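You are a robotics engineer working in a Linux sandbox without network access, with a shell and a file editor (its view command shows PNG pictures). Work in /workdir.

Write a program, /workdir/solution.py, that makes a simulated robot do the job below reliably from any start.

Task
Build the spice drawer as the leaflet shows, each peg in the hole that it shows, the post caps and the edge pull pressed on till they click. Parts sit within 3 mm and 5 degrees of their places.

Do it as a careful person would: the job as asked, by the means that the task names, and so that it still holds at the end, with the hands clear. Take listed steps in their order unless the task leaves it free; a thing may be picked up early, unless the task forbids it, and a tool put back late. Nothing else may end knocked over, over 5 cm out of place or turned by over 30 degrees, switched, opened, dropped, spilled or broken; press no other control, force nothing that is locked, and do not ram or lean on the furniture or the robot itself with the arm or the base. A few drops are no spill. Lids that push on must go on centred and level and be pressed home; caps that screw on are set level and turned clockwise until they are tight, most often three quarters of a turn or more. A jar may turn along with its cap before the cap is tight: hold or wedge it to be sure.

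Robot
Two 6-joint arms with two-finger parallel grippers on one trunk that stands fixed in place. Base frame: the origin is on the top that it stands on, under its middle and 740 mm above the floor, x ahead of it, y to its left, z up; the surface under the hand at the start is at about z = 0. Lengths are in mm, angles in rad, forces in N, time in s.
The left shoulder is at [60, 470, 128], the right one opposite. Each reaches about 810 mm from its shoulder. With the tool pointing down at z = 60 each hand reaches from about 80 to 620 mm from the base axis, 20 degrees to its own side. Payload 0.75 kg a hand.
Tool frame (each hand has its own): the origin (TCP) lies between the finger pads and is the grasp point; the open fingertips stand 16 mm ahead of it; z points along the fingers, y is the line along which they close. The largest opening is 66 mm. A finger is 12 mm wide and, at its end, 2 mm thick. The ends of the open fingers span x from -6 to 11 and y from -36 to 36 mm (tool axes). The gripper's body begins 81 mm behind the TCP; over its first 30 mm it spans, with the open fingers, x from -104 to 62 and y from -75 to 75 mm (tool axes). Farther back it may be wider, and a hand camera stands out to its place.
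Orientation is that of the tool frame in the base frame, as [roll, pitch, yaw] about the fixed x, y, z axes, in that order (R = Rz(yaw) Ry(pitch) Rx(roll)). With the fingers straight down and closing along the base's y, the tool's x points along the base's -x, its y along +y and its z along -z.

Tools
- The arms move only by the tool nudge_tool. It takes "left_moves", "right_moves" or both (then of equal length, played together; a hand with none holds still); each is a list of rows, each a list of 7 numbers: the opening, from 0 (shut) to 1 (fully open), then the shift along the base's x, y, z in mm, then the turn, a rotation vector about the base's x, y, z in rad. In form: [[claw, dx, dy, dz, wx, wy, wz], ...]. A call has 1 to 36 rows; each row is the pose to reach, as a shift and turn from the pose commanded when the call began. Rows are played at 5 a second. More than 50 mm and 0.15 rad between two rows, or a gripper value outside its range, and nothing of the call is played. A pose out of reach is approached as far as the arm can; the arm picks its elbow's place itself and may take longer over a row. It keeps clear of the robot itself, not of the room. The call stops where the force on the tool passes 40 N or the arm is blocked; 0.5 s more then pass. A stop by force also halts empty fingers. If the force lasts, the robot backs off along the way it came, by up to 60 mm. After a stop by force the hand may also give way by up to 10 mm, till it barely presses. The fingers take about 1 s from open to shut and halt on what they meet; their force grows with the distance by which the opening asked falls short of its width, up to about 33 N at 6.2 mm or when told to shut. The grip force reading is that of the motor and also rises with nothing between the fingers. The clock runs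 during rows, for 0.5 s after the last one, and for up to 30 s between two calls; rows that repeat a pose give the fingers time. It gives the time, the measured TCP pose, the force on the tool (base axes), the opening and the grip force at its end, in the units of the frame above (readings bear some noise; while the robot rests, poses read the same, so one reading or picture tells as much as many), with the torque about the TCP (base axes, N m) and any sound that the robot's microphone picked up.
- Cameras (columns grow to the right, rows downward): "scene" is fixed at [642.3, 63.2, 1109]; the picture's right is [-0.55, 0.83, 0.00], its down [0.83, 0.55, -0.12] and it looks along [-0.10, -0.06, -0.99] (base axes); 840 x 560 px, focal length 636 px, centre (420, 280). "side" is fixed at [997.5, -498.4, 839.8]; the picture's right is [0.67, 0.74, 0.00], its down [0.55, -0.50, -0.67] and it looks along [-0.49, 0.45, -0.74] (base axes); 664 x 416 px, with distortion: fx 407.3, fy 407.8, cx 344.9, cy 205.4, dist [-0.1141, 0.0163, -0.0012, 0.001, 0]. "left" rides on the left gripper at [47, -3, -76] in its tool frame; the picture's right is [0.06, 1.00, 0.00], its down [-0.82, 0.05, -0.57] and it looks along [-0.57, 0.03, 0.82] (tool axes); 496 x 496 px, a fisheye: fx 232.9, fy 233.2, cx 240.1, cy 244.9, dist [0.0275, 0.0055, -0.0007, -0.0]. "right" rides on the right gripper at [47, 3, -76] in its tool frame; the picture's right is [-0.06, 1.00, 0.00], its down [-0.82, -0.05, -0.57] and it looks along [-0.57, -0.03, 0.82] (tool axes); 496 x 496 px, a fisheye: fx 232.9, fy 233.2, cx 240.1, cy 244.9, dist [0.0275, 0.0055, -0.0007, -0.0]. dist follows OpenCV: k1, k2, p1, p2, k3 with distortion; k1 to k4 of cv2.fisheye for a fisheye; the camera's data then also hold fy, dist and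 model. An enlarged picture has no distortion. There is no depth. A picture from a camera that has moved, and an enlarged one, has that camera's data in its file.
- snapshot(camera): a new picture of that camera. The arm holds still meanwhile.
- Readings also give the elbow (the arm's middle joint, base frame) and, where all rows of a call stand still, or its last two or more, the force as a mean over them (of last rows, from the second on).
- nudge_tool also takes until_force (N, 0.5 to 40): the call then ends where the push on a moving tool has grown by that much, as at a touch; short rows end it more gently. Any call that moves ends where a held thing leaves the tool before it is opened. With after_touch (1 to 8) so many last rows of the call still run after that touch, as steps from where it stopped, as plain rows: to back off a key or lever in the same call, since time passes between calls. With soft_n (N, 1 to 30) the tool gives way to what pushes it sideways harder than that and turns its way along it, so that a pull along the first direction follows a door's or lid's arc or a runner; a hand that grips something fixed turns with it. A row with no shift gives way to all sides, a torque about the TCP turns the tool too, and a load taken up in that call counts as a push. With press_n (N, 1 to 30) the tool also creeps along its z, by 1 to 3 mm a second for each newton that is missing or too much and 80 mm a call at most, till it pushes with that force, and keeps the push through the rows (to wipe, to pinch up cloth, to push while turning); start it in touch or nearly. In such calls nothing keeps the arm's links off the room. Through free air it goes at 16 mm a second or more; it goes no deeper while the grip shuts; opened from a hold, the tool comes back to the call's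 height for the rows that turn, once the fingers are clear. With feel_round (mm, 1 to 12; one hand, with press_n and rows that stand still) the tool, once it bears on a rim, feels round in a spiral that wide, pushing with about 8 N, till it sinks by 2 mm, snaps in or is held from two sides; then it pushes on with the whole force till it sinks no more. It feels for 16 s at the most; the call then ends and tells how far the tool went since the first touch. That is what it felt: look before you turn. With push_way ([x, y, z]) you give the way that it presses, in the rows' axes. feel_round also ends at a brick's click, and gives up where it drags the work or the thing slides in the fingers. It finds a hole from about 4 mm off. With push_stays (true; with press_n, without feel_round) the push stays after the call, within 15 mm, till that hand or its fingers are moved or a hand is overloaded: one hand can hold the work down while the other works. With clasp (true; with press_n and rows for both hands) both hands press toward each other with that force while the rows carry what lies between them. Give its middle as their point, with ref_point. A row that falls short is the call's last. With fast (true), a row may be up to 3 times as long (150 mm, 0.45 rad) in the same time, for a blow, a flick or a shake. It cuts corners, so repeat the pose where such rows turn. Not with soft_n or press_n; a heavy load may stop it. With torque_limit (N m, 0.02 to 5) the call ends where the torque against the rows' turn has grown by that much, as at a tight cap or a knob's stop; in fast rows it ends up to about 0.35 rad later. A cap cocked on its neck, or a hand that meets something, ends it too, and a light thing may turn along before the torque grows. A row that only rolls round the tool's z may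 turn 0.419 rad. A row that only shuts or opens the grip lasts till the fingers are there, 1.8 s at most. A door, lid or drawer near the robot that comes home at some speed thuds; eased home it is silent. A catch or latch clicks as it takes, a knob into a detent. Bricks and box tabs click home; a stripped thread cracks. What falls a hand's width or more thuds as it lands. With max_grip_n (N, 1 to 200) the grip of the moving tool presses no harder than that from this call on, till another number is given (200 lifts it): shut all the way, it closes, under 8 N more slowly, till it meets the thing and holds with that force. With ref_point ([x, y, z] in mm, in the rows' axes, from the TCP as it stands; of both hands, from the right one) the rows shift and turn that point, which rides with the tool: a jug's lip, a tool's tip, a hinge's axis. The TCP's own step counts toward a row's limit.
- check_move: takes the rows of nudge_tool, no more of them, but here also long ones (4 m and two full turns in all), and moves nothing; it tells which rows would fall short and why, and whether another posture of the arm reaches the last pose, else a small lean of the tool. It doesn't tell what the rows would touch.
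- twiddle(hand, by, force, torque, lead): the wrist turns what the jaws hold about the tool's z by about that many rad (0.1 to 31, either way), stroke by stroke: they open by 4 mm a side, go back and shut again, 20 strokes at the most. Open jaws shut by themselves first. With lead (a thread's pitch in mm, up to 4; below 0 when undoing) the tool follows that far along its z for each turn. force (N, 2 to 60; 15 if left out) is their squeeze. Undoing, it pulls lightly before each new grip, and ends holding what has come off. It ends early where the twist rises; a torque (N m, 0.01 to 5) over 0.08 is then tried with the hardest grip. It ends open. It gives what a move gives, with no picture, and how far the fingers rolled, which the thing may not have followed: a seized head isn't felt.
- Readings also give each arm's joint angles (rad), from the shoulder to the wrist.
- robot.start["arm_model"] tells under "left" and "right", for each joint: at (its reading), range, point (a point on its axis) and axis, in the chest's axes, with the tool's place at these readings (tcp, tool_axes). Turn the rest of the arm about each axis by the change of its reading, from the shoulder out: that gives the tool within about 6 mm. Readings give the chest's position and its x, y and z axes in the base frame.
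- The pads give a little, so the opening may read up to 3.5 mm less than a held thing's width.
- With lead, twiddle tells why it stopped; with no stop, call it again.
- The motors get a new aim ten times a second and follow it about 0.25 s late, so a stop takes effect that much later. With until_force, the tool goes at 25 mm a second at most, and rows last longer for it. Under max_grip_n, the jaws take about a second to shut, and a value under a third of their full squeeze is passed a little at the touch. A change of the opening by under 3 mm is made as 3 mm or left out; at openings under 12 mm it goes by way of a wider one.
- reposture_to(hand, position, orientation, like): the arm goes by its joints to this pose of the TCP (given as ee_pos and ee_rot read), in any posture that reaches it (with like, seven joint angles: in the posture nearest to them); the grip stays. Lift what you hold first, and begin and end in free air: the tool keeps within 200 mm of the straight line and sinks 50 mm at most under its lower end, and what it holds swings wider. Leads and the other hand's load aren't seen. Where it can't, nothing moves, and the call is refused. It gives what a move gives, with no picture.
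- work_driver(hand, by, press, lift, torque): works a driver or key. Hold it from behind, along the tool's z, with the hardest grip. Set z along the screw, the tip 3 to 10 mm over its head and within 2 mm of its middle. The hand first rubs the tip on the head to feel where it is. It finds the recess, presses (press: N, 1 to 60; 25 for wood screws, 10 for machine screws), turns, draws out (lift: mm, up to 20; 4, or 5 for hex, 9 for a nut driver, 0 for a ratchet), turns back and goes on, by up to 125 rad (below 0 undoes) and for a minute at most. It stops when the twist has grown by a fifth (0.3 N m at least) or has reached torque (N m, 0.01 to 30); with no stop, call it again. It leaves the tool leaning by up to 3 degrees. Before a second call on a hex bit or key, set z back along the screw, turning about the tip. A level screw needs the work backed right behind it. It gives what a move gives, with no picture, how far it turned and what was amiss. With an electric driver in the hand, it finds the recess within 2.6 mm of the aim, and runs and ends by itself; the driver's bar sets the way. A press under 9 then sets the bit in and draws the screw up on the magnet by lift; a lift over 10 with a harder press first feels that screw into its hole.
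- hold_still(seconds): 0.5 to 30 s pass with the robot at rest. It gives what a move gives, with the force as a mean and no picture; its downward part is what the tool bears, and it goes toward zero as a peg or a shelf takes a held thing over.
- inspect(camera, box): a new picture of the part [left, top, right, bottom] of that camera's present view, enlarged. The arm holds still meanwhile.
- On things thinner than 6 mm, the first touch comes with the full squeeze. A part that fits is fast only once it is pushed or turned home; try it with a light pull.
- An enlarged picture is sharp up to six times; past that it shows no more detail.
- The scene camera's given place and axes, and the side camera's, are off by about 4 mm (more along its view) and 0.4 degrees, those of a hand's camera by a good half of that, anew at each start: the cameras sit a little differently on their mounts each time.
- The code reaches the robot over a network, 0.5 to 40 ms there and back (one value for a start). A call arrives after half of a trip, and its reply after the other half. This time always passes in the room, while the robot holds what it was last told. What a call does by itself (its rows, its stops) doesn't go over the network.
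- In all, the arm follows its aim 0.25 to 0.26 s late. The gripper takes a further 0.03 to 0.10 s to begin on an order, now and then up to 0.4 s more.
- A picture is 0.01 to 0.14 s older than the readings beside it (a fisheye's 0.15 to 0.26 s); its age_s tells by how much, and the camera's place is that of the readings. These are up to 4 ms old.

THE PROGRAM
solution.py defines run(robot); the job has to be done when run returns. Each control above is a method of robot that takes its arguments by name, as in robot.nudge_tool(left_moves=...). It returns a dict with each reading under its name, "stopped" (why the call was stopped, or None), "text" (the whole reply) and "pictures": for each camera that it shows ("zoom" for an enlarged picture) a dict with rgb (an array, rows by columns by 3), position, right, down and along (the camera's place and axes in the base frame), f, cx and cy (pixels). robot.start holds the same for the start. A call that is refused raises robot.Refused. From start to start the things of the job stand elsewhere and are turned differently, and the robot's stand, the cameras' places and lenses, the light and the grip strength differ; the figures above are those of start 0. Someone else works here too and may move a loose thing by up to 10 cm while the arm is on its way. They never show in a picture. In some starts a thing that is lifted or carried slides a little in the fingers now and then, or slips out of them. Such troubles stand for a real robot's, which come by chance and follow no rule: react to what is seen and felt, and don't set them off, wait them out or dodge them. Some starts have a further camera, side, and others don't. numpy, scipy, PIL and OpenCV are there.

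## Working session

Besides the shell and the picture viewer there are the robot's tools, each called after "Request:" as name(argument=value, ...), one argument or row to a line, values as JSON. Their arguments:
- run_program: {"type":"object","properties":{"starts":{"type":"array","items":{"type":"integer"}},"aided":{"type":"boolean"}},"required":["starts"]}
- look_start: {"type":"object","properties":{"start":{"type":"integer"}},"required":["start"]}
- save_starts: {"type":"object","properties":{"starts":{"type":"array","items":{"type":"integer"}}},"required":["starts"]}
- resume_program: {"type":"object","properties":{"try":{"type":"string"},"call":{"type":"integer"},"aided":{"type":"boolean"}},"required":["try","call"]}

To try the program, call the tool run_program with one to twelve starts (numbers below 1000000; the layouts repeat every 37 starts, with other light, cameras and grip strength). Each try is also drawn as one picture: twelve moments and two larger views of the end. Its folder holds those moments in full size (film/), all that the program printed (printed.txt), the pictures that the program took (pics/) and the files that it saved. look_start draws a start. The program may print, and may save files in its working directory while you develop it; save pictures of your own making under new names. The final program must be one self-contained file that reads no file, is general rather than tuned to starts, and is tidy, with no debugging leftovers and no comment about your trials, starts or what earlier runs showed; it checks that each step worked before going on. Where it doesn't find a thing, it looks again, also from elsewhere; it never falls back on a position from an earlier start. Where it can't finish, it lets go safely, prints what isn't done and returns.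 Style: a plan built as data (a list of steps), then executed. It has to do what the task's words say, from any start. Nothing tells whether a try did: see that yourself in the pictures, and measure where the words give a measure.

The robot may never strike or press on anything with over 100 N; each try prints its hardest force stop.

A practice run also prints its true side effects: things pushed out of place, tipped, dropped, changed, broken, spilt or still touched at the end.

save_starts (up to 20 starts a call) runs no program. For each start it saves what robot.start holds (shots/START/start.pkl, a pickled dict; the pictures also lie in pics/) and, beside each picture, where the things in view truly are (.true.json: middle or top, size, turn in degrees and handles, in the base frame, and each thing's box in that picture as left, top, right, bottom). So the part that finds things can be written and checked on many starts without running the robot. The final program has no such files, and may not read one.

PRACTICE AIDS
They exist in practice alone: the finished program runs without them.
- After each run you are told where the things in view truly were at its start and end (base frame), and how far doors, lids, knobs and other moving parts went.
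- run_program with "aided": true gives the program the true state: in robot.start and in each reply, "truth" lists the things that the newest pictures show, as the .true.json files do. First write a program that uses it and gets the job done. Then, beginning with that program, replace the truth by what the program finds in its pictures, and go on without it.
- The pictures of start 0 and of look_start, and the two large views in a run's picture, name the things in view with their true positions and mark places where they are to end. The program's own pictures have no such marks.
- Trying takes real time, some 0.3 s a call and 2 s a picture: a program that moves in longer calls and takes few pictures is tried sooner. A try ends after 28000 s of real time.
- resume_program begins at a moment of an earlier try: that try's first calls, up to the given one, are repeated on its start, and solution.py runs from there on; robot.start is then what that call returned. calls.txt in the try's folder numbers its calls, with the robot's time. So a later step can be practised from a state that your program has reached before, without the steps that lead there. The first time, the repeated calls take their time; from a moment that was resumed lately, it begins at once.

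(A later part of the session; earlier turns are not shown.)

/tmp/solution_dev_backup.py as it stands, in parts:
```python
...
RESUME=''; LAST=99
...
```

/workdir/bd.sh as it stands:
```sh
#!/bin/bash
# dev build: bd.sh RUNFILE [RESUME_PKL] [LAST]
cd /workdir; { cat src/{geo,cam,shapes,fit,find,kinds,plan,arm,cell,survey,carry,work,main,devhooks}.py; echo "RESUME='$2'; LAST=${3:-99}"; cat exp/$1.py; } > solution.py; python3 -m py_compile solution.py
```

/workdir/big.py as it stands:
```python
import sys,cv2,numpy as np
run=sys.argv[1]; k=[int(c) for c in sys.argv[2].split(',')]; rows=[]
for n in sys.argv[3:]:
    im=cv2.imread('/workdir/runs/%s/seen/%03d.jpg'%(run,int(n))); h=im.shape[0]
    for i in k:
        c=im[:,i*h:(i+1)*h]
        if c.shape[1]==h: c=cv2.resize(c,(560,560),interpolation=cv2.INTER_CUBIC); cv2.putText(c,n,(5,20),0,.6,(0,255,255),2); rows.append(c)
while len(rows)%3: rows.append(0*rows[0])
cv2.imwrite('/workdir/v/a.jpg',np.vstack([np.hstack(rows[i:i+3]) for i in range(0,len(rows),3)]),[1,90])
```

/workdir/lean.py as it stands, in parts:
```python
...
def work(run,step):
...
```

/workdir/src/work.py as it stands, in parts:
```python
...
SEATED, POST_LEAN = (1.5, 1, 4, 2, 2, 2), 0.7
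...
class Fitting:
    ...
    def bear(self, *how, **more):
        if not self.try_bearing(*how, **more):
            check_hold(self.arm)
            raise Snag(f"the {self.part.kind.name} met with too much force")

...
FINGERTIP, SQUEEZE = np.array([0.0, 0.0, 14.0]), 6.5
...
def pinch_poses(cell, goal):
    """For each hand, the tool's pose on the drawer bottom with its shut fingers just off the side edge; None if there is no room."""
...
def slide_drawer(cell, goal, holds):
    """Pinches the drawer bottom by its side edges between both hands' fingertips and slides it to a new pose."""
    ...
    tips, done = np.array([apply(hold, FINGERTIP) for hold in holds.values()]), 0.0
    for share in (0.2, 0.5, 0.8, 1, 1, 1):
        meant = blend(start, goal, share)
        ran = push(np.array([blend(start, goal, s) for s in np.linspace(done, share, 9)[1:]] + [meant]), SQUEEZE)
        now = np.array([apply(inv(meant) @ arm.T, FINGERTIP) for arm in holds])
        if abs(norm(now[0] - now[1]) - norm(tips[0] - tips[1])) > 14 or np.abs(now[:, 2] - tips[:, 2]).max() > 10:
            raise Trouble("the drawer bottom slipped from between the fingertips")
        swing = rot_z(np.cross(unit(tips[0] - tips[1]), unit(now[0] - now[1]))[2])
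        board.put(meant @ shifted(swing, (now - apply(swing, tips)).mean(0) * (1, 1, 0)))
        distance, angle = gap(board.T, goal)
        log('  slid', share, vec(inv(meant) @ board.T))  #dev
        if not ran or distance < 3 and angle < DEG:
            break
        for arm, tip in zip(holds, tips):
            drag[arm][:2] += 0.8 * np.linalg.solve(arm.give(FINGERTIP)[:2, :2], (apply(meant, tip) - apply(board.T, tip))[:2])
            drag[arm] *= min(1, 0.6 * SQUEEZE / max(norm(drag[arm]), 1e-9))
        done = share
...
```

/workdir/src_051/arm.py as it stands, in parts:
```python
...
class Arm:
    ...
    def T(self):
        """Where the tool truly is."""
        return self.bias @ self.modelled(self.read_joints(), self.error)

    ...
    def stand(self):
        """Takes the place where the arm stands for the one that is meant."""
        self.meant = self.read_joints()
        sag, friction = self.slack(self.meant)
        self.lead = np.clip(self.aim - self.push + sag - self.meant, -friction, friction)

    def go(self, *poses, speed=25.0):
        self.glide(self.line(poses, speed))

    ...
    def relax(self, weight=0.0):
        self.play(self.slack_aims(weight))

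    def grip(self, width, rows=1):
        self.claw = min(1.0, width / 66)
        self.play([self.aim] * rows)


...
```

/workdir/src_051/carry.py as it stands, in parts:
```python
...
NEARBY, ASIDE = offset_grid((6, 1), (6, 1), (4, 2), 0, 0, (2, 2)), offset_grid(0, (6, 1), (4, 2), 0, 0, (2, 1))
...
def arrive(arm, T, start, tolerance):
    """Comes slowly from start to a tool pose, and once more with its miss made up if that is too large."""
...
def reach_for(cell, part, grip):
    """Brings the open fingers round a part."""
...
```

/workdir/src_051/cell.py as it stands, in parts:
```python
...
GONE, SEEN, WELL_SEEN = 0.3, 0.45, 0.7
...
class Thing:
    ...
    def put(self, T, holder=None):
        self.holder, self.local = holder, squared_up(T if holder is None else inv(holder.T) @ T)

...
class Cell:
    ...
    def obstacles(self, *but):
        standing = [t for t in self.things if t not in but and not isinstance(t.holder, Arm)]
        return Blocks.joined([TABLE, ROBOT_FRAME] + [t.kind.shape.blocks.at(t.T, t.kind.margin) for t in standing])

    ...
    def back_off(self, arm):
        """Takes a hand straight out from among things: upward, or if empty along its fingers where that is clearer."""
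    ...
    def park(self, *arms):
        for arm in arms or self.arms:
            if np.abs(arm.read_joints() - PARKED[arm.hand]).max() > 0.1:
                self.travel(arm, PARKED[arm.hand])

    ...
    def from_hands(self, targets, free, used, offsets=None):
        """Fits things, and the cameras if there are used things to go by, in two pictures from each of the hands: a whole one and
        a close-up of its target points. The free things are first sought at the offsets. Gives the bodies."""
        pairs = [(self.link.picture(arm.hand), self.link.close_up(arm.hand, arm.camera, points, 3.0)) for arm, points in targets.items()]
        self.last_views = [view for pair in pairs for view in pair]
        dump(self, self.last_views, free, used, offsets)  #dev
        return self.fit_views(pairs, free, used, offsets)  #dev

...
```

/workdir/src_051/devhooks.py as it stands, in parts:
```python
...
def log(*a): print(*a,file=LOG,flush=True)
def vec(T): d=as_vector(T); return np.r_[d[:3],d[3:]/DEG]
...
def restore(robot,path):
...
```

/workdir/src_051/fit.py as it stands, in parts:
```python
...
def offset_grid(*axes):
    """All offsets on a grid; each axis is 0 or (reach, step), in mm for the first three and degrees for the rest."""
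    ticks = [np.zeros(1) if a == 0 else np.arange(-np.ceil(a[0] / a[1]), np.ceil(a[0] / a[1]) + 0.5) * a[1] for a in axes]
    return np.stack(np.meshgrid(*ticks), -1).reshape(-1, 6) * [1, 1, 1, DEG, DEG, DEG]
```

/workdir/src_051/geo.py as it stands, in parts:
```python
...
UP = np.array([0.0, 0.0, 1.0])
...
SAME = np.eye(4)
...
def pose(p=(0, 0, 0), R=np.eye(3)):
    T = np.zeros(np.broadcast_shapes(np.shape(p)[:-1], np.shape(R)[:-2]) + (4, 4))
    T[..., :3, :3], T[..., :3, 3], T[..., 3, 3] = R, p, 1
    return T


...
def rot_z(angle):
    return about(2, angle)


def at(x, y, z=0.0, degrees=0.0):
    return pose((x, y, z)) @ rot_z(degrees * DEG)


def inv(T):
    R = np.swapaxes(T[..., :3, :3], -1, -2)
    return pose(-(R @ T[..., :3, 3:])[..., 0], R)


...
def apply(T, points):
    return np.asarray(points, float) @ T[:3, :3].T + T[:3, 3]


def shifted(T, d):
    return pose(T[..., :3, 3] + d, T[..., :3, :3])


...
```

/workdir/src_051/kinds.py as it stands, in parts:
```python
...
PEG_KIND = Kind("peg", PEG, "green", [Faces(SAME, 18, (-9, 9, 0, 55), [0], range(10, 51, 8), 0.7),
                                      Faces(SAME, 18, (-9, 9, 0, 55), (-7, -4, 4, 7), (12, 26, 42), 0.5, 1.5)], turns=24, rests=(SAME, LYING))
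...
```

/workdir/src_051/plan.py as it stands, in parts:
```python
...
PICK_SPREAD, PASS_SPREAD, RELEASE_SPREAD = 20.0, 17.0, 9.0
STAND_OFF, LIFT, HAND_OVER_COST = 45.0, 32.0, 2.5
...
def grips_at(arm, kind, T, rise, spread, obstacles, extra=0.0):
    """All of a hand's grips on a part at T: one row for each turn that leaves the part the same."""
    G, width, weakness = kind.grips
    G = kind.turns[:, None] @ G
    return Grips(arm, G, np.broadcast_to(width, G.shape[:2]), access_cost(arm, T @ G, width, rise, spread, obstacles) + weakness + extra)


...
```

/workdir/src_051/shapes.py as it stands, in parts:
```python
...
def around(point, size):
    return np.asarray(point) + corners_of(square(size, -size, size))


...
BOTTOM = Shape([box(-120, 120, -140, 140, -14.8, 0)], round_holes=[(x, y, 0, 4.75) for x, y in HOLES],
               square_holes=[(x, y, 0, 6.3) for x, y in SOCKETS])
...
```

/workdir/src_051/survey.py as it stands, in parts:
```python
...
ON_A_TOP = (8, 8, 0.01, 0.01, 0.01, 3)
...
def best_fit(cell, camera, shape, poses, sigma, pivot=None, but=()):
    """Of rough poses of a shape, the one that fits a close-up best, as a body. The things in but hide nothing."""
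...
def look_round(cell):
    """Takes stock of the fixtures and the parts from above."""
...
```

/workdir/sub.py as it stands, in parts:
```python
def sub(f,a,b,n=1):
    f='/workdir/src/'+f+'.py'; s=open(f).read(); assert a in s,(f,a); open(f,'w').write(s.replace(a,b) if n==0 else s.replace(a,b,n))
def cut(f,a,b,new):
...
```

```bash
cd /workdir; grep "checkpoint 0[12]" runs/051_start86/log.txt; cat > exp/slide.py <<'E'

def run(robot):
    global SQUEEZE
    cell,extra=restore(robot,RESUME)
    try:
        for squeeze,dx in ((6.5,-15),(10,-15),(10,15),(14,-15),(14,15),(6.5,15)):
            SQUEEZE=squeeze; before=cell.board.T; goal=pose((dx,0,0))@before
            log('SQUEEZE',squeeze,dx)
            slide_drawer(cell,goal,pinch_poses(cell,goal))
            log('  MOVED',cell.board.T[:3,3]-before[:3,3])
    except Exception: log(traceback.format_exc())
E
python3 - <<'E'
import sys; sys.path.insert(0,'/workdir')
from sub import *
sub('work',"""        board.put(meant @ shifted(swing""","""        if WATCH: log('  scene', vec(inv(meant) @ best_fit(cell, "scene", BOTTOM, [meant], ON_A_TOP, SAME, [board]).T), 'hands', [vec(inv(meant) @ cell.from_hands({a: around(apply(a.T, FINGERTIP), 60)}, {board: ON_A_TOP}, (), offset_grid((20, 1), (4, 1), 0, 0, 0, (4, 1)))[board].T)[[0, 1, 5]] for a in holds])  #dev
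        board.put(meant @ shifted(swing""",1)
E
echo "WATCH=True" >> exp/slide.py; echo "WATCH=False" >> src/devhooks.py; ./bd.sh slide /workdir/runs/051_start86/cp_01.pkl
```

```text
== checkpoint 01 call 134 robot time 231.3 real 350 cpu 29
== checkpoint 02 call 233 robot time 415.3 real 664 cpu 65
```

Request:
resume_program(
  try="051_start86",
  call=134,
  aided=true,
)

```text
start 86: the program ran to its end; ended at 446 s after 168 calls; force stops 0; side effects: dr base is still touched; picture: runs/052_start86/film.png
truly, at the start (base frame, mm): drawer bottom middle [499.0, -2.0, 11.0], turned 90.0 degrees; corner post middle [410.0, 194.0, 52.0], turned 90.0 degrees; corner post middle [410.0, 248.0, 52.0], turned 90.0 degrees; corner post middle [410.0, 302.0, 52.0], turned 90.0 degrees; corner post middle [410.0, 356.0, 52.0], turned 90.0 degrees; jar peg middle [220.0, 316.0, 34.0], turned 98.0 degrees; jar peg middle [480.0, 248.0, 41.0], turned 90.0 degrees; jar peg middle [480.0, 302.0, 41.0], turned 90.0 degrees; jar peg middle [335.0, 393.0, 34.0], turned -130.0 degrees; short divider middle [625.0, -410.0, 36.0], turned 90.0 degrees; short divider middle [625.0, -260.0, 36.0], turned 90.0 degrees; long divider middle [572.0, -335.0, 36.0], turned 90.0 degrees; plain side panel middle [525.0, -335.0, 44.0], turned 90.0 degrees; ribbed side panel middle [478.0, -335.0, 44.0], turned 90.0 degrees; back panel middle [428.0, -335.0, 44.0], turned 90.0 degrees; oak front panel middle [372.0, -335.0, 44.0], turned 90.0 degrees
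truly, at the end (base frame, mm): drawer bottom middle [493.0, 2.0, 11.0], turned 88.0 degrees; corner post middle [410.0, 194.0, 52.0], turned 90.0 degrees; corner post middle [410.0, 248.0, 52.0], turned 90.0 degrees; corner post middle [410.0, 302.0, 52.0], turned 90.0 degrees; corner post middle [410.0, 356.0, 52.0], turned 90.0 degrees; jar peg middle [220.0, 316.0, 34.0], turned 98.0 degrees; jar peg middle [480.0, 248.0, 41.0], turned 90.0 degrees; jar peg middle [480.0, 302.0, 41.0], turned 90.0 degrees; jar peg middle [335.0, 393.0, 34.0], turned -130.0 degrees; short divider middle [625.0, -410.0, 36.0], turned 90.0 degrees; short divider middle [625.0, -260.0, 36.0], turned 90.0 degrees; long divider middle [572.0, -335.0, 36.0], turned 90.0 degrees; plain side panel middle [525.0, -335.0, 44.0], turned 90.0 degrees; ribbed side panel middle [478.0, -335.0, 44.0], turned 90.0 degrees; back panel middle [428.0, -335.0, 44.0], turned 90.0 degrees; oak front panel middle [372.0, -335.0, 44.0], turned 90.0 degrees
```

```bash
cd /workdir; grep "SQUEEZE\|MOVED\|  scene\|slid\|tips\|Trouble\|pinch" runs/052_start86/log.txt | sed -E 's/ +/ /g; s/\[ /[/g; s/array//g; s/[()]//g; s/,//g' | cut -c1-170; tail -5 runs/052_start86/log.txt
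```

```text
SQUEEZE 6.5 -15
 pinch left 1.2 [10. 148. -10.] [-1. -2.8 -9.6]
 pinch right 0.9 [-40. -148. -10.] [0. 1. -10.]
 tips [[10.6 144.8 -9.7] [-38.8 -145.8 -11.4]] [[-5.9 7.5 3. ] [-3.5 -6.1 0.3]] [[0. 0. 0.] [0. 0. 0.]]
 tips [[10.6 144.6 -9.8] [-37.8 -145.7 -11.6]] [[-8.2 11.  4.2] [-2.8 -9.  1. ]] [[0. 0. 0.] [0. 0. 0.]]
 tips [[10.7 144.6 -9.7] [-37.1 -145.7 -11.5]] [[-7.4 15.8 4.1] [-4.8 -12.6 2.3]] [[0. 0. 0.] [0. 0. 0.]]
 tips [[13.9 144.4 -9.7] [-34.  -145.8 -12. ]] [[8.  7.3 -0.1] [7.5 -6.6 0.4]] [[0. 0. 0.] [0. 0. 0.]]
 scene [3. -0. 0. 0. 0. 0.] hands [[3.7 -0.3 -0.4] [0.6 -1.5 0.9]]
 slid 0.2 [3.5 -0.1 0. -0. 0. 0.1]
 tips [[12.4 144.5 -9.1] [-37.9 -145.8 -12.2]] [[7.6 7.4 -0.3] [6.5 -6.2 0.1]] [[-1.1 0.6 0. ] [-1.2 -0.6 0. ]]
 scene [6.1 0.3 0. 0. 0. -0.1] hands [[6.9 -0.1 -0.4] [5.  -0.8 0.3]]
 slid 0.5 [0.8 -0.2 0. -0. -0. -0.4]
 tips [[11.4 144.2 -9.1] [-36.9 -145.5 -11.9]] [[8.3 6.2 0.7] [5.9 -6.1 -0.7]] [[-1.8 1.  0. ] [-1.2 -0.6 0. ]]
 scene [10.4 0.3 0. 0. -0. -0.1] hands [[11.4 -0.5 -0.5] [10.4 0.2 -0.1]]
 slid 0.8 [0.9 -0.1 0. 0. 0. 0. ]
 tips [[10.8 144.3 -9.1] [-36.7 -145.4 -12. ]] [[6.5 7.1 0. ] [6.6 -6.4 0.3]] [[-2.1 1.2 0. ] [-1.4 -0.7 0. ]]
 scene [11.1 1.6 -0. -0. 0. -1.2] hands [[13.8 -0.2 -0.5] [12.7 -0.2 0. ]]
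 slid 1 [0.6 0. 0. -0. 0. 0.1]
 MOVED [-1.7 0.4 0. ]
SQUEEZE 10 -15
 pinch left 1.3 [10. 148. -10.] [-1. -2.8 -9.6]
 pinch right 0.9 [-40. -148. -10.] [0. 1. -10.]
 tips [[10.4 145.2 -11.4] [-38.8 -145.4 -11.2]] [[-7.3 7.7 0.6] [-2.3 -4.1 1.1]] [[0. 0. 0.] [0. 0. 0.]]
 tips [[10.8 145.  -11.4] [-38.7 -145.4 -11.3]] [[-5.9 12.2 5.9] [-3.8 -14.5 2.4]] [[0. 0. 0.] [0. 0. 0.]]
 tips [[10.8 144.8 -11.5] [-37.1 -145.5 -11.4]] [[-0.6 17.6 8.1] [-2.5 -18.4 5. ]] [[0. 0. 0.] [0. 0. 0.]]
 tips [[14.  144.7 -11.4] [-33.9 -145.6 -11.9]] [[9.4 11.7 -0.7] [5.4 -12.5 -1.3]] [[0. 0. 0.] [0. 0. 0.]]
 scene [3.1 -0.2 0. 0. 0. -0.1] hands [[3.8 -0.2 -0.5] [3.2 -1.  0.4]]
 slid 0.2 [4. -0.2 0. 0. -0. 0.3]
 tips [[14.9 145.2 -11.1] [-39.4 -144.  -11.3]] [[9.4 11.8 0.4] [6.5 -11.2 -0.5]] [[-1.1 0.6 0. ] [-1.5 -0.7 0. ]]
 scene [1.5 0.5 0. 0. 0. -1.3] hands [[2.6 0.5 -1.5] [3.1 1.  -1.3]]
 slid 0.5 [1.7 0.6 0. 0. 0. -1. ]
 tips [[14.3 146.  -11. ] [-40.8 -142.7 -11.1]] [[12.2 11.1 -0.6] [4.6 -10.7 -0.5]] [[-2.5 1.3 0. ] [-1.4 -0.9 0. ]]
 scene [1. 1.6 0. 0. 0. -1.3] hands [[1.9 1.5 -1.7] [1.9 1.5 -0.9]]
 slid 0.8 [0.7 1.5 0. 0. 0. -1.1]
 tips [[13.1 147.  -10.7] [-40.3 -142.2 -11.2]] [[12.1 10.7 -0.1] [4.4 -10.  -0.8]] [[-3.4 1.7 0. ] [-1.1 -1.2 0. ]]
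 scene [0.8 2.4 0. 0. 0. -1. ] hands [[1.8 2.3 -1.3] [0.9 2.  -0.2]]
 slid 1 [0.4 2.4 0. 0. 0. -0.8]
 MOVED [-14.8 2.4 0. ]
SQUEEZE 10 15
 pinch left 1.6 [10. 148. -10.] [-1.3 -3.7 -9.2]
 pinch right 0.9 [-40. -148. -10.] [0. 1. -10.]
 tips [[15.  149.2 -12.1] [-40.8 -145.6 -11.2]] [[-2.7 7.1 0.8] [-4.5 -8.2 -0.6]] [[0. 0. 0.] [0. 0. 0.]]
 tips [[15.  148.9 -12.3] [-40.4 -145.7 -11.3]] [[-0.2 11.  0.7] [-5.  -13.5 1.4]] [[0. 0. 0.] [0. 0. 0.]]
 tips [[16.7 148.8 -13.8] [-40.1 -145.8 -11.7]] [[1.4 16.3 2.5] [-1.2 -16.5 3.9]] [[0. 0. 0.] [0. 0. 0.]]
 tips [[14.6 148.9 -14.7] [-42.8 -145.8 -11.9]] [[-4.8 18.3 0.9] [-9.5 -22.8 3.9]] [[0. 0. 0.] [0. 0. 0.]]
 scene [-3. -0.1 0. 0. 0. 0. ] hands [[-3.  -0.2 -0.1] [-3.6 0.2 0.1]]
 slid 0.2 [-1.4 -0.2 0. -0. 0. -0.4]
 tips [[13.9 149.1 -14.8] [-46.2 -145.7 -11.9]] [[-4.9 19.7 1.8] [-14.7 -27.1 7. ]] [[0.1 -0.  0. ] [0.7 0.3 0. ]]
 scene [-6.1 0.2 0. 0. 0. -0.2] hands [[-6.5 0.  -0.3] [-6.6 0.  0.1]]
 slid 0.5 [-3.4 -0.1 0. 0. 0. -0.9]
 tips [[16.3 150.1 -13.7] [-45.7 -144.  -11.8]] [[-3.2 20.2 2. ] [-15.7 -26.5 7.6]] [[0.4 -0.1 0. ] [2.4 1.1 0. ]]
 scene [-4.9 1.4 0. 0. 0. -0.6] hands [[-5.1 1.2 -0.7] [-5.7 1.2 -0.4]]
 slid 0.8 [-2. 1.1 0. 0. 0. -1.3]
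 tips [[15.1 150.1 -13.8] [-38.5 -144.  -11.9]] [[-6.2 20.3 2.8] [-10.3 -22.2 2.2]] [[0.1 -0.1 0. ] [3.7 1.4 0. ]]
 scene [-5.9 1.4 0. 0. 0. -0.6] hands [[-6.4 1.2 -0.7] [-6.8 1.8 -0.7]]
 slid 1 [1.1 1.5 0. -0. -0. 0.3]
 MOVED [9.2 1.5 -0. ]
SQUEEZE 14 -15
 pinch left 1.8 [10. 148. -10.] [1. 0. -10.]
 pinch right 0.9 [-40. -148. -10.] [0. 1. -10.]
 tips [[11.3 146.7 -11.5] [-39.3 -145.6 -12. ]] [[-5.7 7.5 3.7] [-3.  -6.6 1.7]] [[0. 0. 0.] [0. 0. 0.]]
 tips [[12.6 146.2 -11. ] [-38.4 -145.7 -11.9]] [[-3.9 16.3 6.5] [-4.2 -16.3 3.9]] [[0. 0. 0.] [0. 0. 0.]]
 tips [[12.8 146.9 -10.7] [-38.8 -146.  -12. ]] [[-1.6 0.9 -0.1] [-2.2 -0.3 -0.4]] [[0. 0. 0.] [0. 0. 0.]]
 slide_drawercellgoalpinch_posescellgoal
 File "solution.py" line 2508 in slide_drawer
 raise Trouble"the arms met something as they took hold of the drawer bottom"
<run_path>.Trouble: the arms met something as they took hold of the drawer bottom
    ~~~~~~~~~~~~^^^^^^^^^^^^^^^^^^^^^^^^^^^^^^^^^^
  File "solution.py", line 2508, in slide_drawer
    raise Trouble("the arms met something as they took hold of the drawer bottom")
<run_path>.Trouble: the arms met something as they took hold of the drawer bottom
```

```bash
cd /workdir; grep "^   ! " runs/052_start86/log.txt | cut -c1-300; sed -n '/^STEP 5 /,$p' runs/051_start86/log.txt | grep -v "above\|fit scene\|follow\|   miss\|tips\|slid \|pinch\|believed\|  seen\|stance" | sed -E 's/ cam[lr] \[[^]]*\]//g; s/ +/ /g; s/\[ /[/g; s/\. / /g; s/\.\]/]/g; s/ \]/]/g; s/array//g' | cut -c1-190 | head -44
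```

```text
   ! 302 nudge_tool ['stops so far: 1', 'stopped in row 6 (left hand): the arm was blocked (hand on something outside); the commanded pose is now the measured one']
STEP 5 the peg at (66, 30) on the drawer bottom
 route 1.3 [330.2 394.4 11.2] [('l', ([1.4, 2.4, 47.7]), 'h-120 p0.79 r0')]
 #110 hand l drawer 0.82/73 peg 0.81/254 [0.2 -0.6 -0 -0.3 -0.3 0] err[-4.7 0.8 -0.9]
 #111 hand l drawer 0.73/60 peg 0.83/264 [-0 -0.5 -0 -0.3 0.3 0] err[-4.6 0.4 -0.9]
 closed l 16.5 off [0.2 1.1 -1.3 -0.1 0.1 -0] F 32.7
 watch 3.8 [-54.5 -191.5 92.9] y [0.8 0.6 0]
 #112 hand l r drawer 0.94/751 peg 0.87/374 [0.7 0.1 -2.1 0.1 0.3 -0] err[-1.2 1.3 -0.1]
 look [-1.1 -1.4 48] tilt [0 -0.4 -0.3] F [0.2 -0.8 1.1] call 429
 lined [0.5 -0.7 15.2] tilt [-0 -0 0] F [1.3 -0.1 0.7] call 431
 #113 hand l r drawer 0.93/723 peg 0.89/374 [-0.3 0.1 0.1 0.1 0 -0] err[-0.5 1.2 0.1]
 look [0.4 -0.5 15.2] tilt [-0.1 0 0] F [1.3 -0.1 0.7] call 435
 lined [0.5 -0.4 12] tilt [-0 -0 0.1] F [1.2 0.4 0.8] call 437
 lined [-1.2 1.2 19.8] tilt [-0.1 0.3 -0.1] F [-0.1 1.1 0.5] call 439
 lined [1.3 -1.7 11.8] tilt [-0.2 -0.3 0.2] F [-0.7 0.3 3] call 441
 felt [-0.1 -3.4 11.8] tilt [-0.8 0.2 0.1] F [1.6 0.3 8.1] call 442
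 lined [-0.6 2.5 13.9] tilt [0.3 0.1 -0] F [-0.3 1 0.2] call 444
 #114 hand l r drawer 0.87/694 peg 0.88/382 [-0.1 0.2 0.2 0.3 2.3 -0] err[-0.6 0.7 0.7]
 look [0.5 3.9 13.8] tilt [2.2 -1.3 0.1] F [-0.3 1 0.2] call 448
 lined [0.4 -1.9 16.2] tilt [-0.3 -0.1 0] F [-1 1.4 0.6] call 450
 lined [-1.3 0.7 15.1] tilt [-0 0.3 -0.2] F [0 0.1 1.4] call 452
 lined [1.2 -1.3 11.4] tilt [0.3 0 0.1] F [0.1 -0.1 1.8] call 454
 felt [-0 -0.4 6.9] tilt [-0 0.1 0.1] F [1.5 -1.4 2.1] call 455
 #115 hand l r drawer 0.87/721 peg 0.88/325 [0.1 0.2 -0 0.2 0.5 -0] err[-0.9 1 -0]
 look [0.1 0.1 7.1] tilt [0.5 -0.1 -0] F [1.5 -1.4 2.1] call 459
 home [0.9 1.8 -0.1] tilt [0.5 -0.5 -0.1] F [0 0.2 8.7] call 460
 #116 hand l r drawer 0.83/709 peg 0.85/294 [-0.2 0.2 0.1 0.2 -2.8 -0] err[-0.8 0.7 0]
 look [-0 -0.2 0.2] tilt [-1.9 0.8 -0] F [0 0.2 8.7] call 464
 #117 hand l r drawer 0.91/678 peg 0.20/69 peg 0.18/436 peg 0.27/380 [-1.3 1.1 4 -1.1 -1.4 -0] err[-11.1 40.7 16.9]
 seat peg 0.27/380 [-1.3 1.1 4 -1.1 -1.4 -0]
TROUBLE the peg didn't stay in its place call 471
 #118 at the trouble
 route 6.1 [438.5 38.8 31.5] [('l', ([0 , 9.7, 9.2]), 'h-90 p2.36 r0'), ('r', ([-2.1, 0 , 48]), 'h-0 p0.65 r0')]
 #147 hand l drawer 0.84/491 peg 0.90/209 [-0.1 0.3 0 -0.2 0.1 -0.1] err[-1.2 0 0.2]
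 #148 hand l drawer 0.88/375 peg 0.88/211 [0.1 0.1 0.1 -0.1 0 0] err[-1.1 0.1 0.3]
 closed l 16.5 off [-0.4 -1.5 -0.2 0.2 0 0] F 33.5
 #149 hand r peg 0.75/199 [-0.6 -1.1 -0.5 -0 -0.1 0.3] err[-3.1 1 0.6]
 #150 hand r peg 0.76/191 [0.1 -0.6 0.7 -0 -0.1 -0] err[-1.7 0.7 0.2]
 closed r 16.5 off [0 0.2 -0.1 0.1 -0.1 -0.1] F 32.8
 watch 4.0 [-48.9 170.6 127.6] y [-0.8 0.6 0]
 #151 hand r l drawer 0.86/1338 peg 0.85/354 [0.6 -0.4 0.3 -0.3 0.1 -0] err[-1.7 1.1 0.1]
 look [1.5 -1.6 51.2] tilt [-0.3 -0 0.2] F [-1.9 -3 0] call 541
 lined [-0.1 -0.4 15.2] tilt [-0 0.1 -0.1] F [0.7 0.5 0.5] call 543
 #152 hand r l drawer 0.85/1289 peg 0.85/365 [-0.2 -0.4 0.2 -0.3 0.1 -0] err[-1.6 1.1 0.3]
 look [-0.5 -0.5 15.4] tilt [-0.1 0.2 -0.2] F [0.7 0.5 0.5] call 547
```

```bash
cd /workdir; ./py big.py 051_start86 0,2,3 116 117; sed -n '/^STEP 5 /,$p' runs/051_start86/log.txt | grep "TROUBLE\|seat\|route\|SNAG" | cut -c1-150; sed -n '460,472p' runs/051_start86/calls.txt | tr '\n' ';'; grep -h "seat peg\|seat post" runs/051*/log.txt runs/04*/log.txt| awk '{split($3,a,"/"); n[$2]++; if (a[1]<0.45) b[$2]++} END {for (k in n) print k,n[k],b[k]}'
```

```text
 route 1.3 [330.2 394.4  11.2] [('l', array([ 1.4,  2.4, 47.7]), 'h-120 p0.79 r0')]
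  seat peg 0.27/380 [-1.3  1.1  4.  -1.1 -1.4 -0. ]
TROUBLE the peg didn't stay in its place call 471
 route 6.1 [438.5  38.8  31.5] [('l', array([0. , 9.7, 9.2]), 'h-90 p2.36 r0'), ('r', array([-2.1,  0. , 48. ]), 'h-0 p0.65 r0')]
  seat peg 0.78/344 [-0.4  0.3 -0.2 -0.   0.1  0. ]
 route 7.6 [563.4 -42.4  30.9] [('r', array([ 0. , 12.2, 45.5]), 'h-90 p0.65 r1'), ('l', array([-0. , -4.2, 22.7]), 'h90 p1.05 r0')]
  seat peg 0.81/365 [ 0.4  0.2 -0.1  0.2 -0.2  0. ]
TROUBLE there is no way to get the peg to its place call 747
TROUBLE there is no way to get the peg to its place call 861
TROUBLE there is no way to get the peg to its place call 975
TROUBLE there is no way to get the peg to its place call 987
TROUBLE there is no way to get the peg to its place call 999
TROUBLE there is no way to get the peg to its place call 1041
460 738.0 s nudge_tool;461 738.0 s snapshot;462 738.0 s inspect;463 738.1 s snapshot;464 738.1 s inspect;465 740.9 s nudge_tool;466 742.2 s nudge_tool;467 744.4 s nudge_tool;468 744.4 s snapshot;469 744.4 s inspect;470 744.5 s snapshot;471 744.5 s inspect;472 746.8 s inspect;peg 106 5
post 84 
```

View /workdir/v/a.jpg

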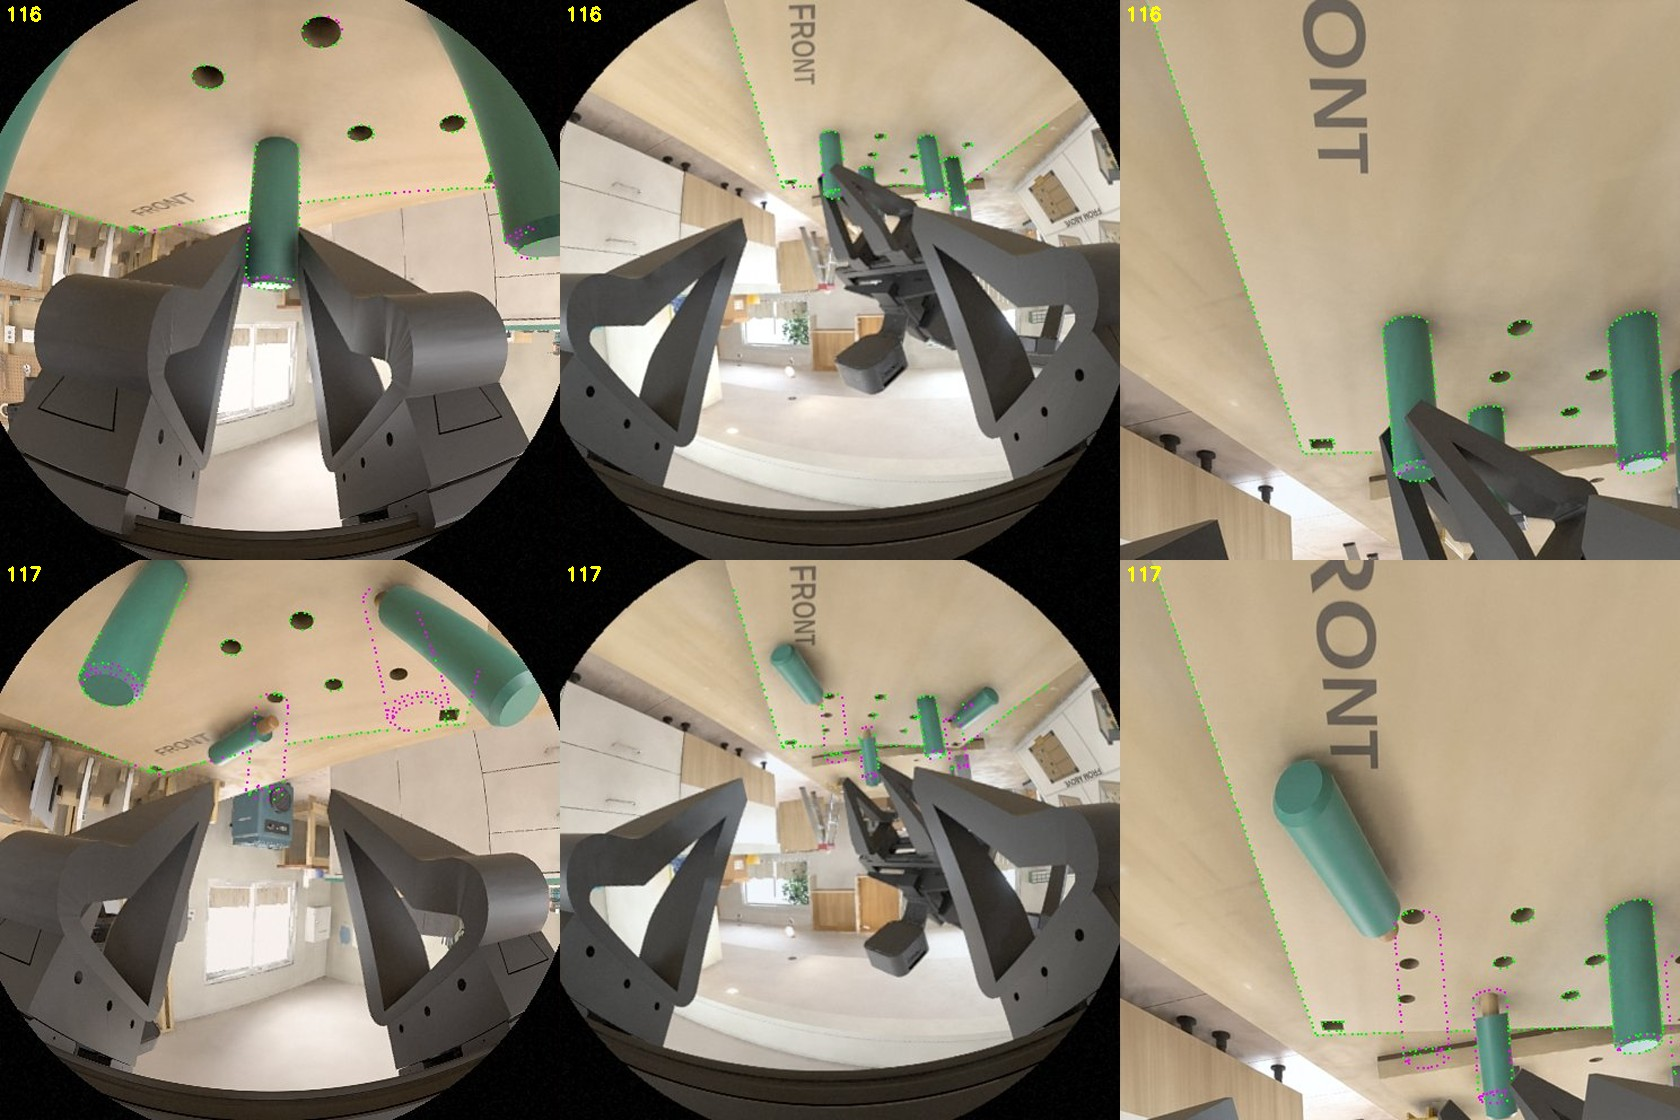

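```bash
cd /workdir; cat > pg.py <<'E'
import glob,re,sys,numpy as np
def vs(l): return [np.array(x.split(),float) for x in re.findall(r'\[([-\d. ]*)\]',l)]
for f in sorted(glob.glob('runs/0[345]*/log.txt')):
    L=open(f).read().split('\n'); 
    for i,l in enumerate(L):
        if l.startswith('  seat peg'):
            s=float(l.split()[2].split('/')[0])
            look=next((x for x in L[i::-1] if x.startswith('   look')),''); home=next((x for x in L[i::-1] if x.startswith('   home')),''); route=next((x for x in L[i::-1] if x.startswith(' route')),'')
            if not look or not home: continue
            a=vs(look); h=vs(home)
            if s<.45 or len(sys.argv)>1 and f[5:8]=='051': print(f[5:16],'BAD' if s<.45 else 'ok ',a[0],a[1],'F',a[2],'home',h[0],re.findall(r"'h[^']*'",route)[-1:], L[i-1].count('peg'))
E
./py pg.py | sed -E 's/ +/ /g'; ./py pg.py all | grep ok | sed -E 's/ +/ /g' | cut -c10-90 | head -42
```

```text
036_start51 BAD [0.9 2.1 0.1] [ 0.3 -0.2 0.2] F [-5.3 -3.9 5.8] home [0.9 1.7 0.1] ["'h90 p1.18 r0'"] 1
038_start58 BAD [ 0.6 -0.1 1.4] [2.1 0. 0.1] F [0.2 0.8 3.1] home [ 0.8 -1.5 1.4] ["'h90 p0.39 r0'"] 1
041_start67 BAD [-0.1 0.3 0.3] [ 1.6 -1.6 -0. ] F [-1.9 1.6 6.9] home [-1.7 -1.4 0.1] ["'h45 p0.79 r0'"] 1
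041_start70 BAD [0.1 0.1 0. ] [-0.1 -0.9 -0.1] F [ 0.8 -0.9 7. ] home [-1.2 0.9 0.1] ["'h-30 p0.79 r0'"] 2
041_start72 BAD [-0.2 0.4 0.4] [-0.1 -0.1 0.1] F [ 2.4 -2. 6.1] home [-0.4 0.2 -0. ] ["'h-105 p0.39 r0'"] 1
051_start81 BAD [ 0.7 -0.4 0.1] [-2.3 -1.6 -0.3] F [ 5.5 -5.6 2.1] home [-0.8 1.2 0. ] ["'h-60 p0.52 r0'"] 1
051_start86 BAD [-0. -0.2 0.2] [-1.9 0.8 -0. ] F [0. 0.2 8.7] home [ 0.9 1.8 -0.1] ["'h-120 p0.79 r0'"] 3
77 ok [ 0.1 0.4 -0.5] [ 0.7 0.2 -0.2] F [ 1.4 -2.2 6.2] home [ 0.1 0.8 -0.4] ["'h
77 ok [-0. 0.4 -0.5] [0.1 0.4 0.2] F [ 0.1 -0.4 7.3] home [-0. 0.2 -0.6] ["'h-150
77 ok [ 0.2 0.4 -0. ] [-0.2 -0.4 0. ] F [ 2.5 -2.4 4.7] home [ 0.1 0.4 -0.2] ["'h
77 ok [-0.2 -0.3 -0.2] [0.2 0. 0.1] F [ 0.3 -0.9 6.7] home [ 0.1 0.1 -0.2] ["'h-1
78 ok [-0.6 -0. -0.2] [ 0.4 0.3 -0.1] F [ 1.8 -0.1 7.5] home [-0.7 -0.2 0.1] ["'h
78 ok [ 0.5 -0. 0.1] [-0.6 0.4 -0.1] F [ 0.2 -0.4 8.5] home [0.8 0.9 0.5] ["'h-13
78 ok [ 0.1 -0.1 0.1] [-0.6 -1.1 -0.2] F [-1.8 1.4 7.7] home [-0.6 -0. 0.4] ["'h0
78 ok [ 0. 0.1 -0.5] [0.4 0. 0. ] F [-0.1 0.4 6.6] home [ 0. -0.6 -0.1] ["'h75 p0
79 ok [-0.2 0.2 0.1] [ 0.3 0.1 -0. ] F [1. 0.2 6.4] home [-0.5 0.1 0.5] ["'h-90 p
79 ok [-0.1 0.1 -0.2] [ 0.7 0.2 -0.2] F [ 2.7 -3.6 6.3] home [0.1 0.1 0.2] ["'h-1
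79 ok [-0.1 0.1 0.3] [0.1 0.1 0. ] F [ 2.9 -3.6 5.3] home [0.2 0.2 0.7] ["'h-135 
79 ok [-0.1 -0.3 0. ] [ 1. -0.5 -0.4] F [0.3 0.2 9.5] home [-0.5 -1. 0. ] ["'h15 
81 ok [ 0.3 -0.1 0.3] [ 1.6 0.3 -0.2] F [ 6. -4.6 1.8] home [ 0.4 -0.8 0.3] ["'h9
81 ok [-0. 0.4 -0. ] [ 0.7 -0.8 -0.3] F [0.3 0.4 8.2] home [-0.5 -0.1 -0.2] ["'h-
81 ok [ 0. -0.3 0.3] [-0.5 0.6 -0.1] F [1. 1.2 8.9] home [0.7 0.1 0.2] ["'h45 p0.
81 ok [ 0. -0.5 -0.2] [ 0.7 -1.7 0.4] F [-3.7 -2.9 8. ] home [-1.1 -0.3 -0.3] ["'
82 ok [-0.4 0.5 -0.1] [ 0.7 0.2 -0. ] F [ 1. -0.7 10.6] home [-0. 0.3 0.1] ["'h-9
82 ok [ 0.3 0.6 -0.1] [ 0.6 -0.1 -0.2] F [-1.9 1.8 4.1] home [0.1 0.5 0. ] ["'h-1
82 ok [-0.3 -0.3 -0. ] [-0.2 0.6 0.6] F [ 1.2 -1.5 9. ] home [ 0.3 0.1 -0.1] ["'h
82 ok [ 0.3 -0.1 0.2] [-0.6 -1.3 0.1] F [-0.2 2. 5.7] home [-1.9 1.2 -0.1] ["'h-3
83 ok [ 0.1 0.3 -0. ] [-0.4 0.4 0.2] F [ 2.7 -4.4 6.6] home [-0.1 0.5 -0.3] ["'h-
83 ok [-0.3 0.1 -0.2] [0.4 0.1 0.1] F [ 2.7 -2. 8.9] home [-0.4 -0.3 0.4] ["'h-12
83 ok [0.1 0.1 0.3] [-0.8 0.2 -0.1] F [ 1.3 -1.6 5.9] home [ 0.2 1.1 -0. ] ["'h-1
83 ok [ 0.1 -0. -0. ] [-0.5 -0.1 0.2] F [-0.6 0.9 5.9] home [-0.5 1.5 -0.1] ["'h-
84 ok [-0.4 0.1 -0.1] [ 0.3 0.2 -0.3] F [-0.2 0.8 8.3] home [-0.4 -0. -0.1] ["'h-
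84 ok [0.5 0.1 0.1] [-0.5 -0.1 -0.4] F [ 1.1 -0.7 6. ] home [ 1. 0.6 -0.1] ["'h-1
84 ok [-0.4 -0.7 -0.2] [-0.6 0.2 -0.2] F [-2.3 1.9 7.4] home [-0.4 -0.3 -0.1] ["'
84 ok [-0.2 0.6 -0.1] [ 0.4 -0. -0.4] F [-2.3 2.4 5.9] home [-0.4 0.5 -0.2] ["'h-
85 ok [-0.1 -0.2 -0.3] [-0.4 -0.2 -0.2] F [-0.4 -1. 9.8] home [-0.3 0.2 0.2] ["'h
85 ok [-0. 0.1 0.1] [-0.7 0.1 -0. ] F [ 2.3 -1.1 7.3] home [ 0. 0.5 -0. ] ["'h-12
85 ok [ 0.2 -0.2 0. ] [ 0.2 0. -0.1] F [-0.3 -1.6 8.2] home [ 0. -0.3 0.2] ["'h60
85 ok [ 0.2 0.1 -0. ] [ 0. -0.5 -0.1] F [ 1.8 -2.3 9.4] home [0. 0.4 0. ] ["'h-45
86 ok [-0.4 0.4 0.1] [-0. 0.2 -0.3] F [ 2.7 -1.5 7.7] home [-0.5 0.4 0. ] ["'h-90
86 ok [-0. -0.4 0.2] [ 0.4 -0.1 -0.2] F [ 2.1 -3.1 5.6] home [ 0.3 -0.9 -0.1] ["'
86 ok [-0.2 0.1 -0.1] [0.3 0.1 0.1] F [ 1.9 -1.4 6.9] home [-0.7 0.1 0.2] ["'h15 
86 ok [-0.3 0.4 -0.2] [-0.1 -0.1 0.1] F [-1. -2.5 6.2] home [-1.3 0.3 0.2] ["'h-0
86 ok [ 0.3 -0.2 -0.3] [ 0.3 -0.6 0.1] F [-0.7 1.7 7.6] home [-0. -0.4 0.3] ["'h9
87 ok [ 0.5 -0.4 0.2] [ 0.1 -0.2 0.2] F [ 0.3 -2.7 7.4] home [ 0.6 -0. 0. ] ["'h9
87 ok [ 0.3 0.4 -0.1] [ 0.1 -0.2 -0.2] F [ 3.3 -2.7 7.5] home [ 0.2 0.6 -0. ] ["'
87 ok [-0.4 -0.1 -0.1] [0. 0.4 0.5] F [ 4.4 -4.6 6.1] home [-0.1 -0.4 0.3] ["'h-1
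87 ok [0.2 0. 0.1] [ 0.4 -0.4 -0.4] F [-3. 2.5 6.6] home [-0.6 -0.9 -0.3] ["'h75 
88 ok [-0.5 0.6 -0.1] [0.5 0.3 0.1] F [0.3 1.3 9.8] home [-0.6 0.2 -0. ] ["'h-90 
```

```bash
cd /workdir; python3 - <<'E'
import sys; sys.path.insert(0,'/workdir')
from sub import *
import re
s=open('src/work.py').read(); s=re.sub(r"        if WATCH:.*\n","",s); open('src/work.py','w').write(s)
s=open('src/devhooks.py').read().replace("WATCH=False\n",""); open('src/devhooks.py','w').write(s)
E
grep "checkpoint 06" runs/051_start{77,78,84,88}/log.txt; cat > exp/pop.py <<'E'

def run(robot):
    cell,extra=restore(robot,RESUME); thrown=0; n=0
    try:
        arm=cell.arms[0]
        for peg in [t for t in cell.things if t.kind is PEG_KIND]:
            if peg not in cell.things: continue
            g=grips_at(arm,PEG_KIND,peg.T,LIFT,PICK_SPREAD,cell.obstacles(peg)); g.cost[g.G[...,2,3]<44]=np.inf; grip=g[np.unravel_index(g.cost.argmin(),g.cost.shape)]
            place=peg.T; reach_for(cell,peg,grip); T0=place@grip.G
            for k in range(12):
                arm.grip(0,rows=2); arm.stand()
                d=STRAIN*rot_z(2.4*k)[:3,0]
                arm.bear([shifted(T0,d)],-6*UP,np.zeros(3),speed=2)
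                off=arm.T[:3,3]-T0[:3,3]
                arm.relax(3.0)
                for w,r in OPENING: arm.grip(w,rows=r)
                peg.put(place,cell.board)
                body=cell.from_hands({arm:around(apply(place,(0,0,20)),35)},{peg:SEATED},(),NEARBY)[peg]
                n+=1; log('POP',k,off,'%.2f'%body.score,vec(inv(place)@body.T))
                if body.score<SEEN: thrown+=1; break
                arrive(arm,T0,T0@at(0,0,-12),2.0)
            arm.stand(); arm.go(arm.T@at(0,0,-STAND_OFF),speed=8); cell.back_off(arm); cell.park(); look_round(cell)
    except Exception: log(traceback.format_exc())
    print('thrown',thrown,'of',n); log('POP thrown',thrown,'of',n)
STRAIN=2.5; OPENING=[(44,2)]
E
./bd.sh pop /workdir/runs/051_start88/cp_06.pkl
```

```text
runs/051_start77/log.txt:== checkpoint 06 call 439 robot time 716.2 real 1191 cpu 121
runs/051_start78/log.txt:== checkpoint 06 call 472 robot time 719.0 real 1265 cpu 125
runs/051_start84/log.txt:== checkpoint 06 call 505 robot time 776.2 real 1316 cpu 121
runs/051_start88/log.txt:== checkpoint 06 call 479 robot time 753.9 real 1271 cpu 126
```

Request:
resume_program(
  try="051_start88",
  call=479,
)

```text
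start 88: the program ran to its end; ended at 964 s after 205 calls; force stops 0; side effects: none; picture: runs/053_start88/film.png
truly, at the start (base frame, mm): drawer bottom middle [493.0, -1.0, 11.0], turned 92.0 degrees; corner post middle [405.0, 200.0, 52.0], turned 90.0 degrees; corner post middle [406.0, 254.0, 52.0], turned 90.0 degrees; corner post middle [406.0, 308.0, 52.0], turned 90.0 degrees; corner post middle [406.0, 362.0, 52.0], turned 90.0 degrees; jar peg middle [651.0, 133.0, 34.0], turned 123.0 degrees; jar peg middle [476.0, 254.0, 41.0], turned 90.0 degrees; jar peg middle [476.0, 308.0, 41.0], turned 90.0 degrees; jar peg middle [225.0, 273.0, 34.0], turned 160.0 degrees; short divider middle [625.0, -410.0, 36.0], turned 90.0 degrees; short divider middle [625.0, -260.0, 36.0], turned 90.0 degrees; long divider middle [572.0, -335.0, 36.0], turned 90.0 degrees; plain side panel middle [525.0, -335.0, 44.0], turned 90.0 degrees; ribbed side panel middle [477.0, -335.0, 44.0], turned 90.0 degrees; back panel middle [427.0, -335.0, 44.0], turned 90.0 degrees; oak front panel middle [286.0, -335.0, 41.0], turned 14.0 degrees
truly, at the end (base frame, mm): drawer bottom middle [466.0, -25.0, 11.0], turned 71.0 degrees; corner post middle [405.0, 200.0, 52.0], turned 90.0 degrees; corner post middle [405.0, 254.0, 52.0], turned 90.0 degrees; corner post middle [406.0, 308.0, 52.0], turned 90.0 degrees; corner post middle [406.0, 362.0, 52.0], turned 90.0 degrees; jar peg middle [493.0, 9.0, 31.0], turned 32.0 degrees; jar peg middle [425.0, 57.0, 44.0], turned 74.0 degrees; jar peg middle [445.0, 71.0, 31.0], turned -8.0 degrees; jar peg middle [522.0, -57.0, 31.0], turned 157.0 degrees; short divider middle [625.0, -410.0, 36.0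], turned 90.0 degrees; short divider middle [625.0, -260.0, 36.0], turned 90.0 degrees; long divider middle [572.0, -335.0, 36.0], turned 90.0 degrees; plain side panel middle [525.0, -335.0, 44.0], turned 90.0 degrees; ribbed side panel middle [477.0, -335.0, 44.0], turned 90.0 degrees; back panel middle [427.0, -335.0, 44.0], turned 90.0 degrees; oak front panel middle [286.0, -335.0, 41.0], turned 14.0 degrees
thrown 2 of 17
```

```bash
cd /workdir; grep "POP\|  ! \|Trouble" runs/053_start88/log.txt | sed -E 's/ +/ /g' | cut -c1-150
```

```text
POP 0 [ 1. -0.8 -1.3] 0.76 [ 0.9 0.5 -0.1 0.1 0.4 -0. ]
POP 1 [-2.4 1.6 0.5] 0.75 [ 1.2 0.3 -0.3 0.1 0.4 -0. ]
POP 2 [ 0.5 -0.8 0.6] 0.76 [ 0.7 0.6 0.1 -0.1 0.5 0. ]
POP 3 [0.7 0.1 1.4] 0.75 [ 0.9 0.6 -0.3 0.1 0.5 -0. ]
POP 4 [-1.3 0.5 -1.5] 0.76 [ 1. 0.6 -0.2 0.1 0.4 -0. ]
POP 5 [ 0. -0.7 -1.1] 0.77 [ 0.7 0.4 -0. -0.1 0.5 0. ]
POP 6 [-2.4 1.3 -0.5] 0.76 [ 1.1 0.4 -0.5 0.1 0.3 0. ]
POP 7 [-0.4 -0.2 0.7] 0.77 [ 0.9 0.4 -0.1 0. 0.6 0. ]
POP 8 [ 0.6 -0.1 -1.7] 0.75 [ 0.9 0.4 -0.2 0.1 0.6 -0. ]
POP 9 [-0.6 0.4 0.2] 0.76 [ 1.2 0.5 -0.2 0.1 0.6 0. ]
POP 10 [ 1.2 -0.6 1.3] 0.75 [ 1.3 0.6 -0.3 0.1 0.4 0. ]
POP 11 [-0.4 0.5 0.5] 0.75 [ 1. 0.7 -0.3 0. 0.6 -0. ]
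POP 0 [ 0.2 -2.3 1.2] 0.74 [ 0.1 0.1 -1.3 -0.2 0.1 0. ]
POP 1 [-1.3 2.5 0.7] 0.07 [-1.2 0. 0.3 -0.1 -2. -0. ]
POP 0 [-0.4 -1. -0.3] 0.66 [-0.9 -1. -1.7 0.6 0.7 -0. ]
POP 1 [-1.8 1.9 1.1] 0.66 [-0.8 -0.9 -2.1 0.5 0.4 -0. ]
POP 2 [ 0.2 -2.8 -1. ] 0.17 [-0.1 -0. -0.2 0.3 -0.2 0. ]
POP thrown 2 of 17
```

```bash
cd /workdir; sed -i 's/^STRAIN=.*/STRAIN=4; OPENING=[(15.5,2),(18.7,3),(22,2),(44,2)]/' exp/pop.py; ./bd.sh pop /workdir/runs/051_start88/cp_06.pkl
```

```text
(no output)
```

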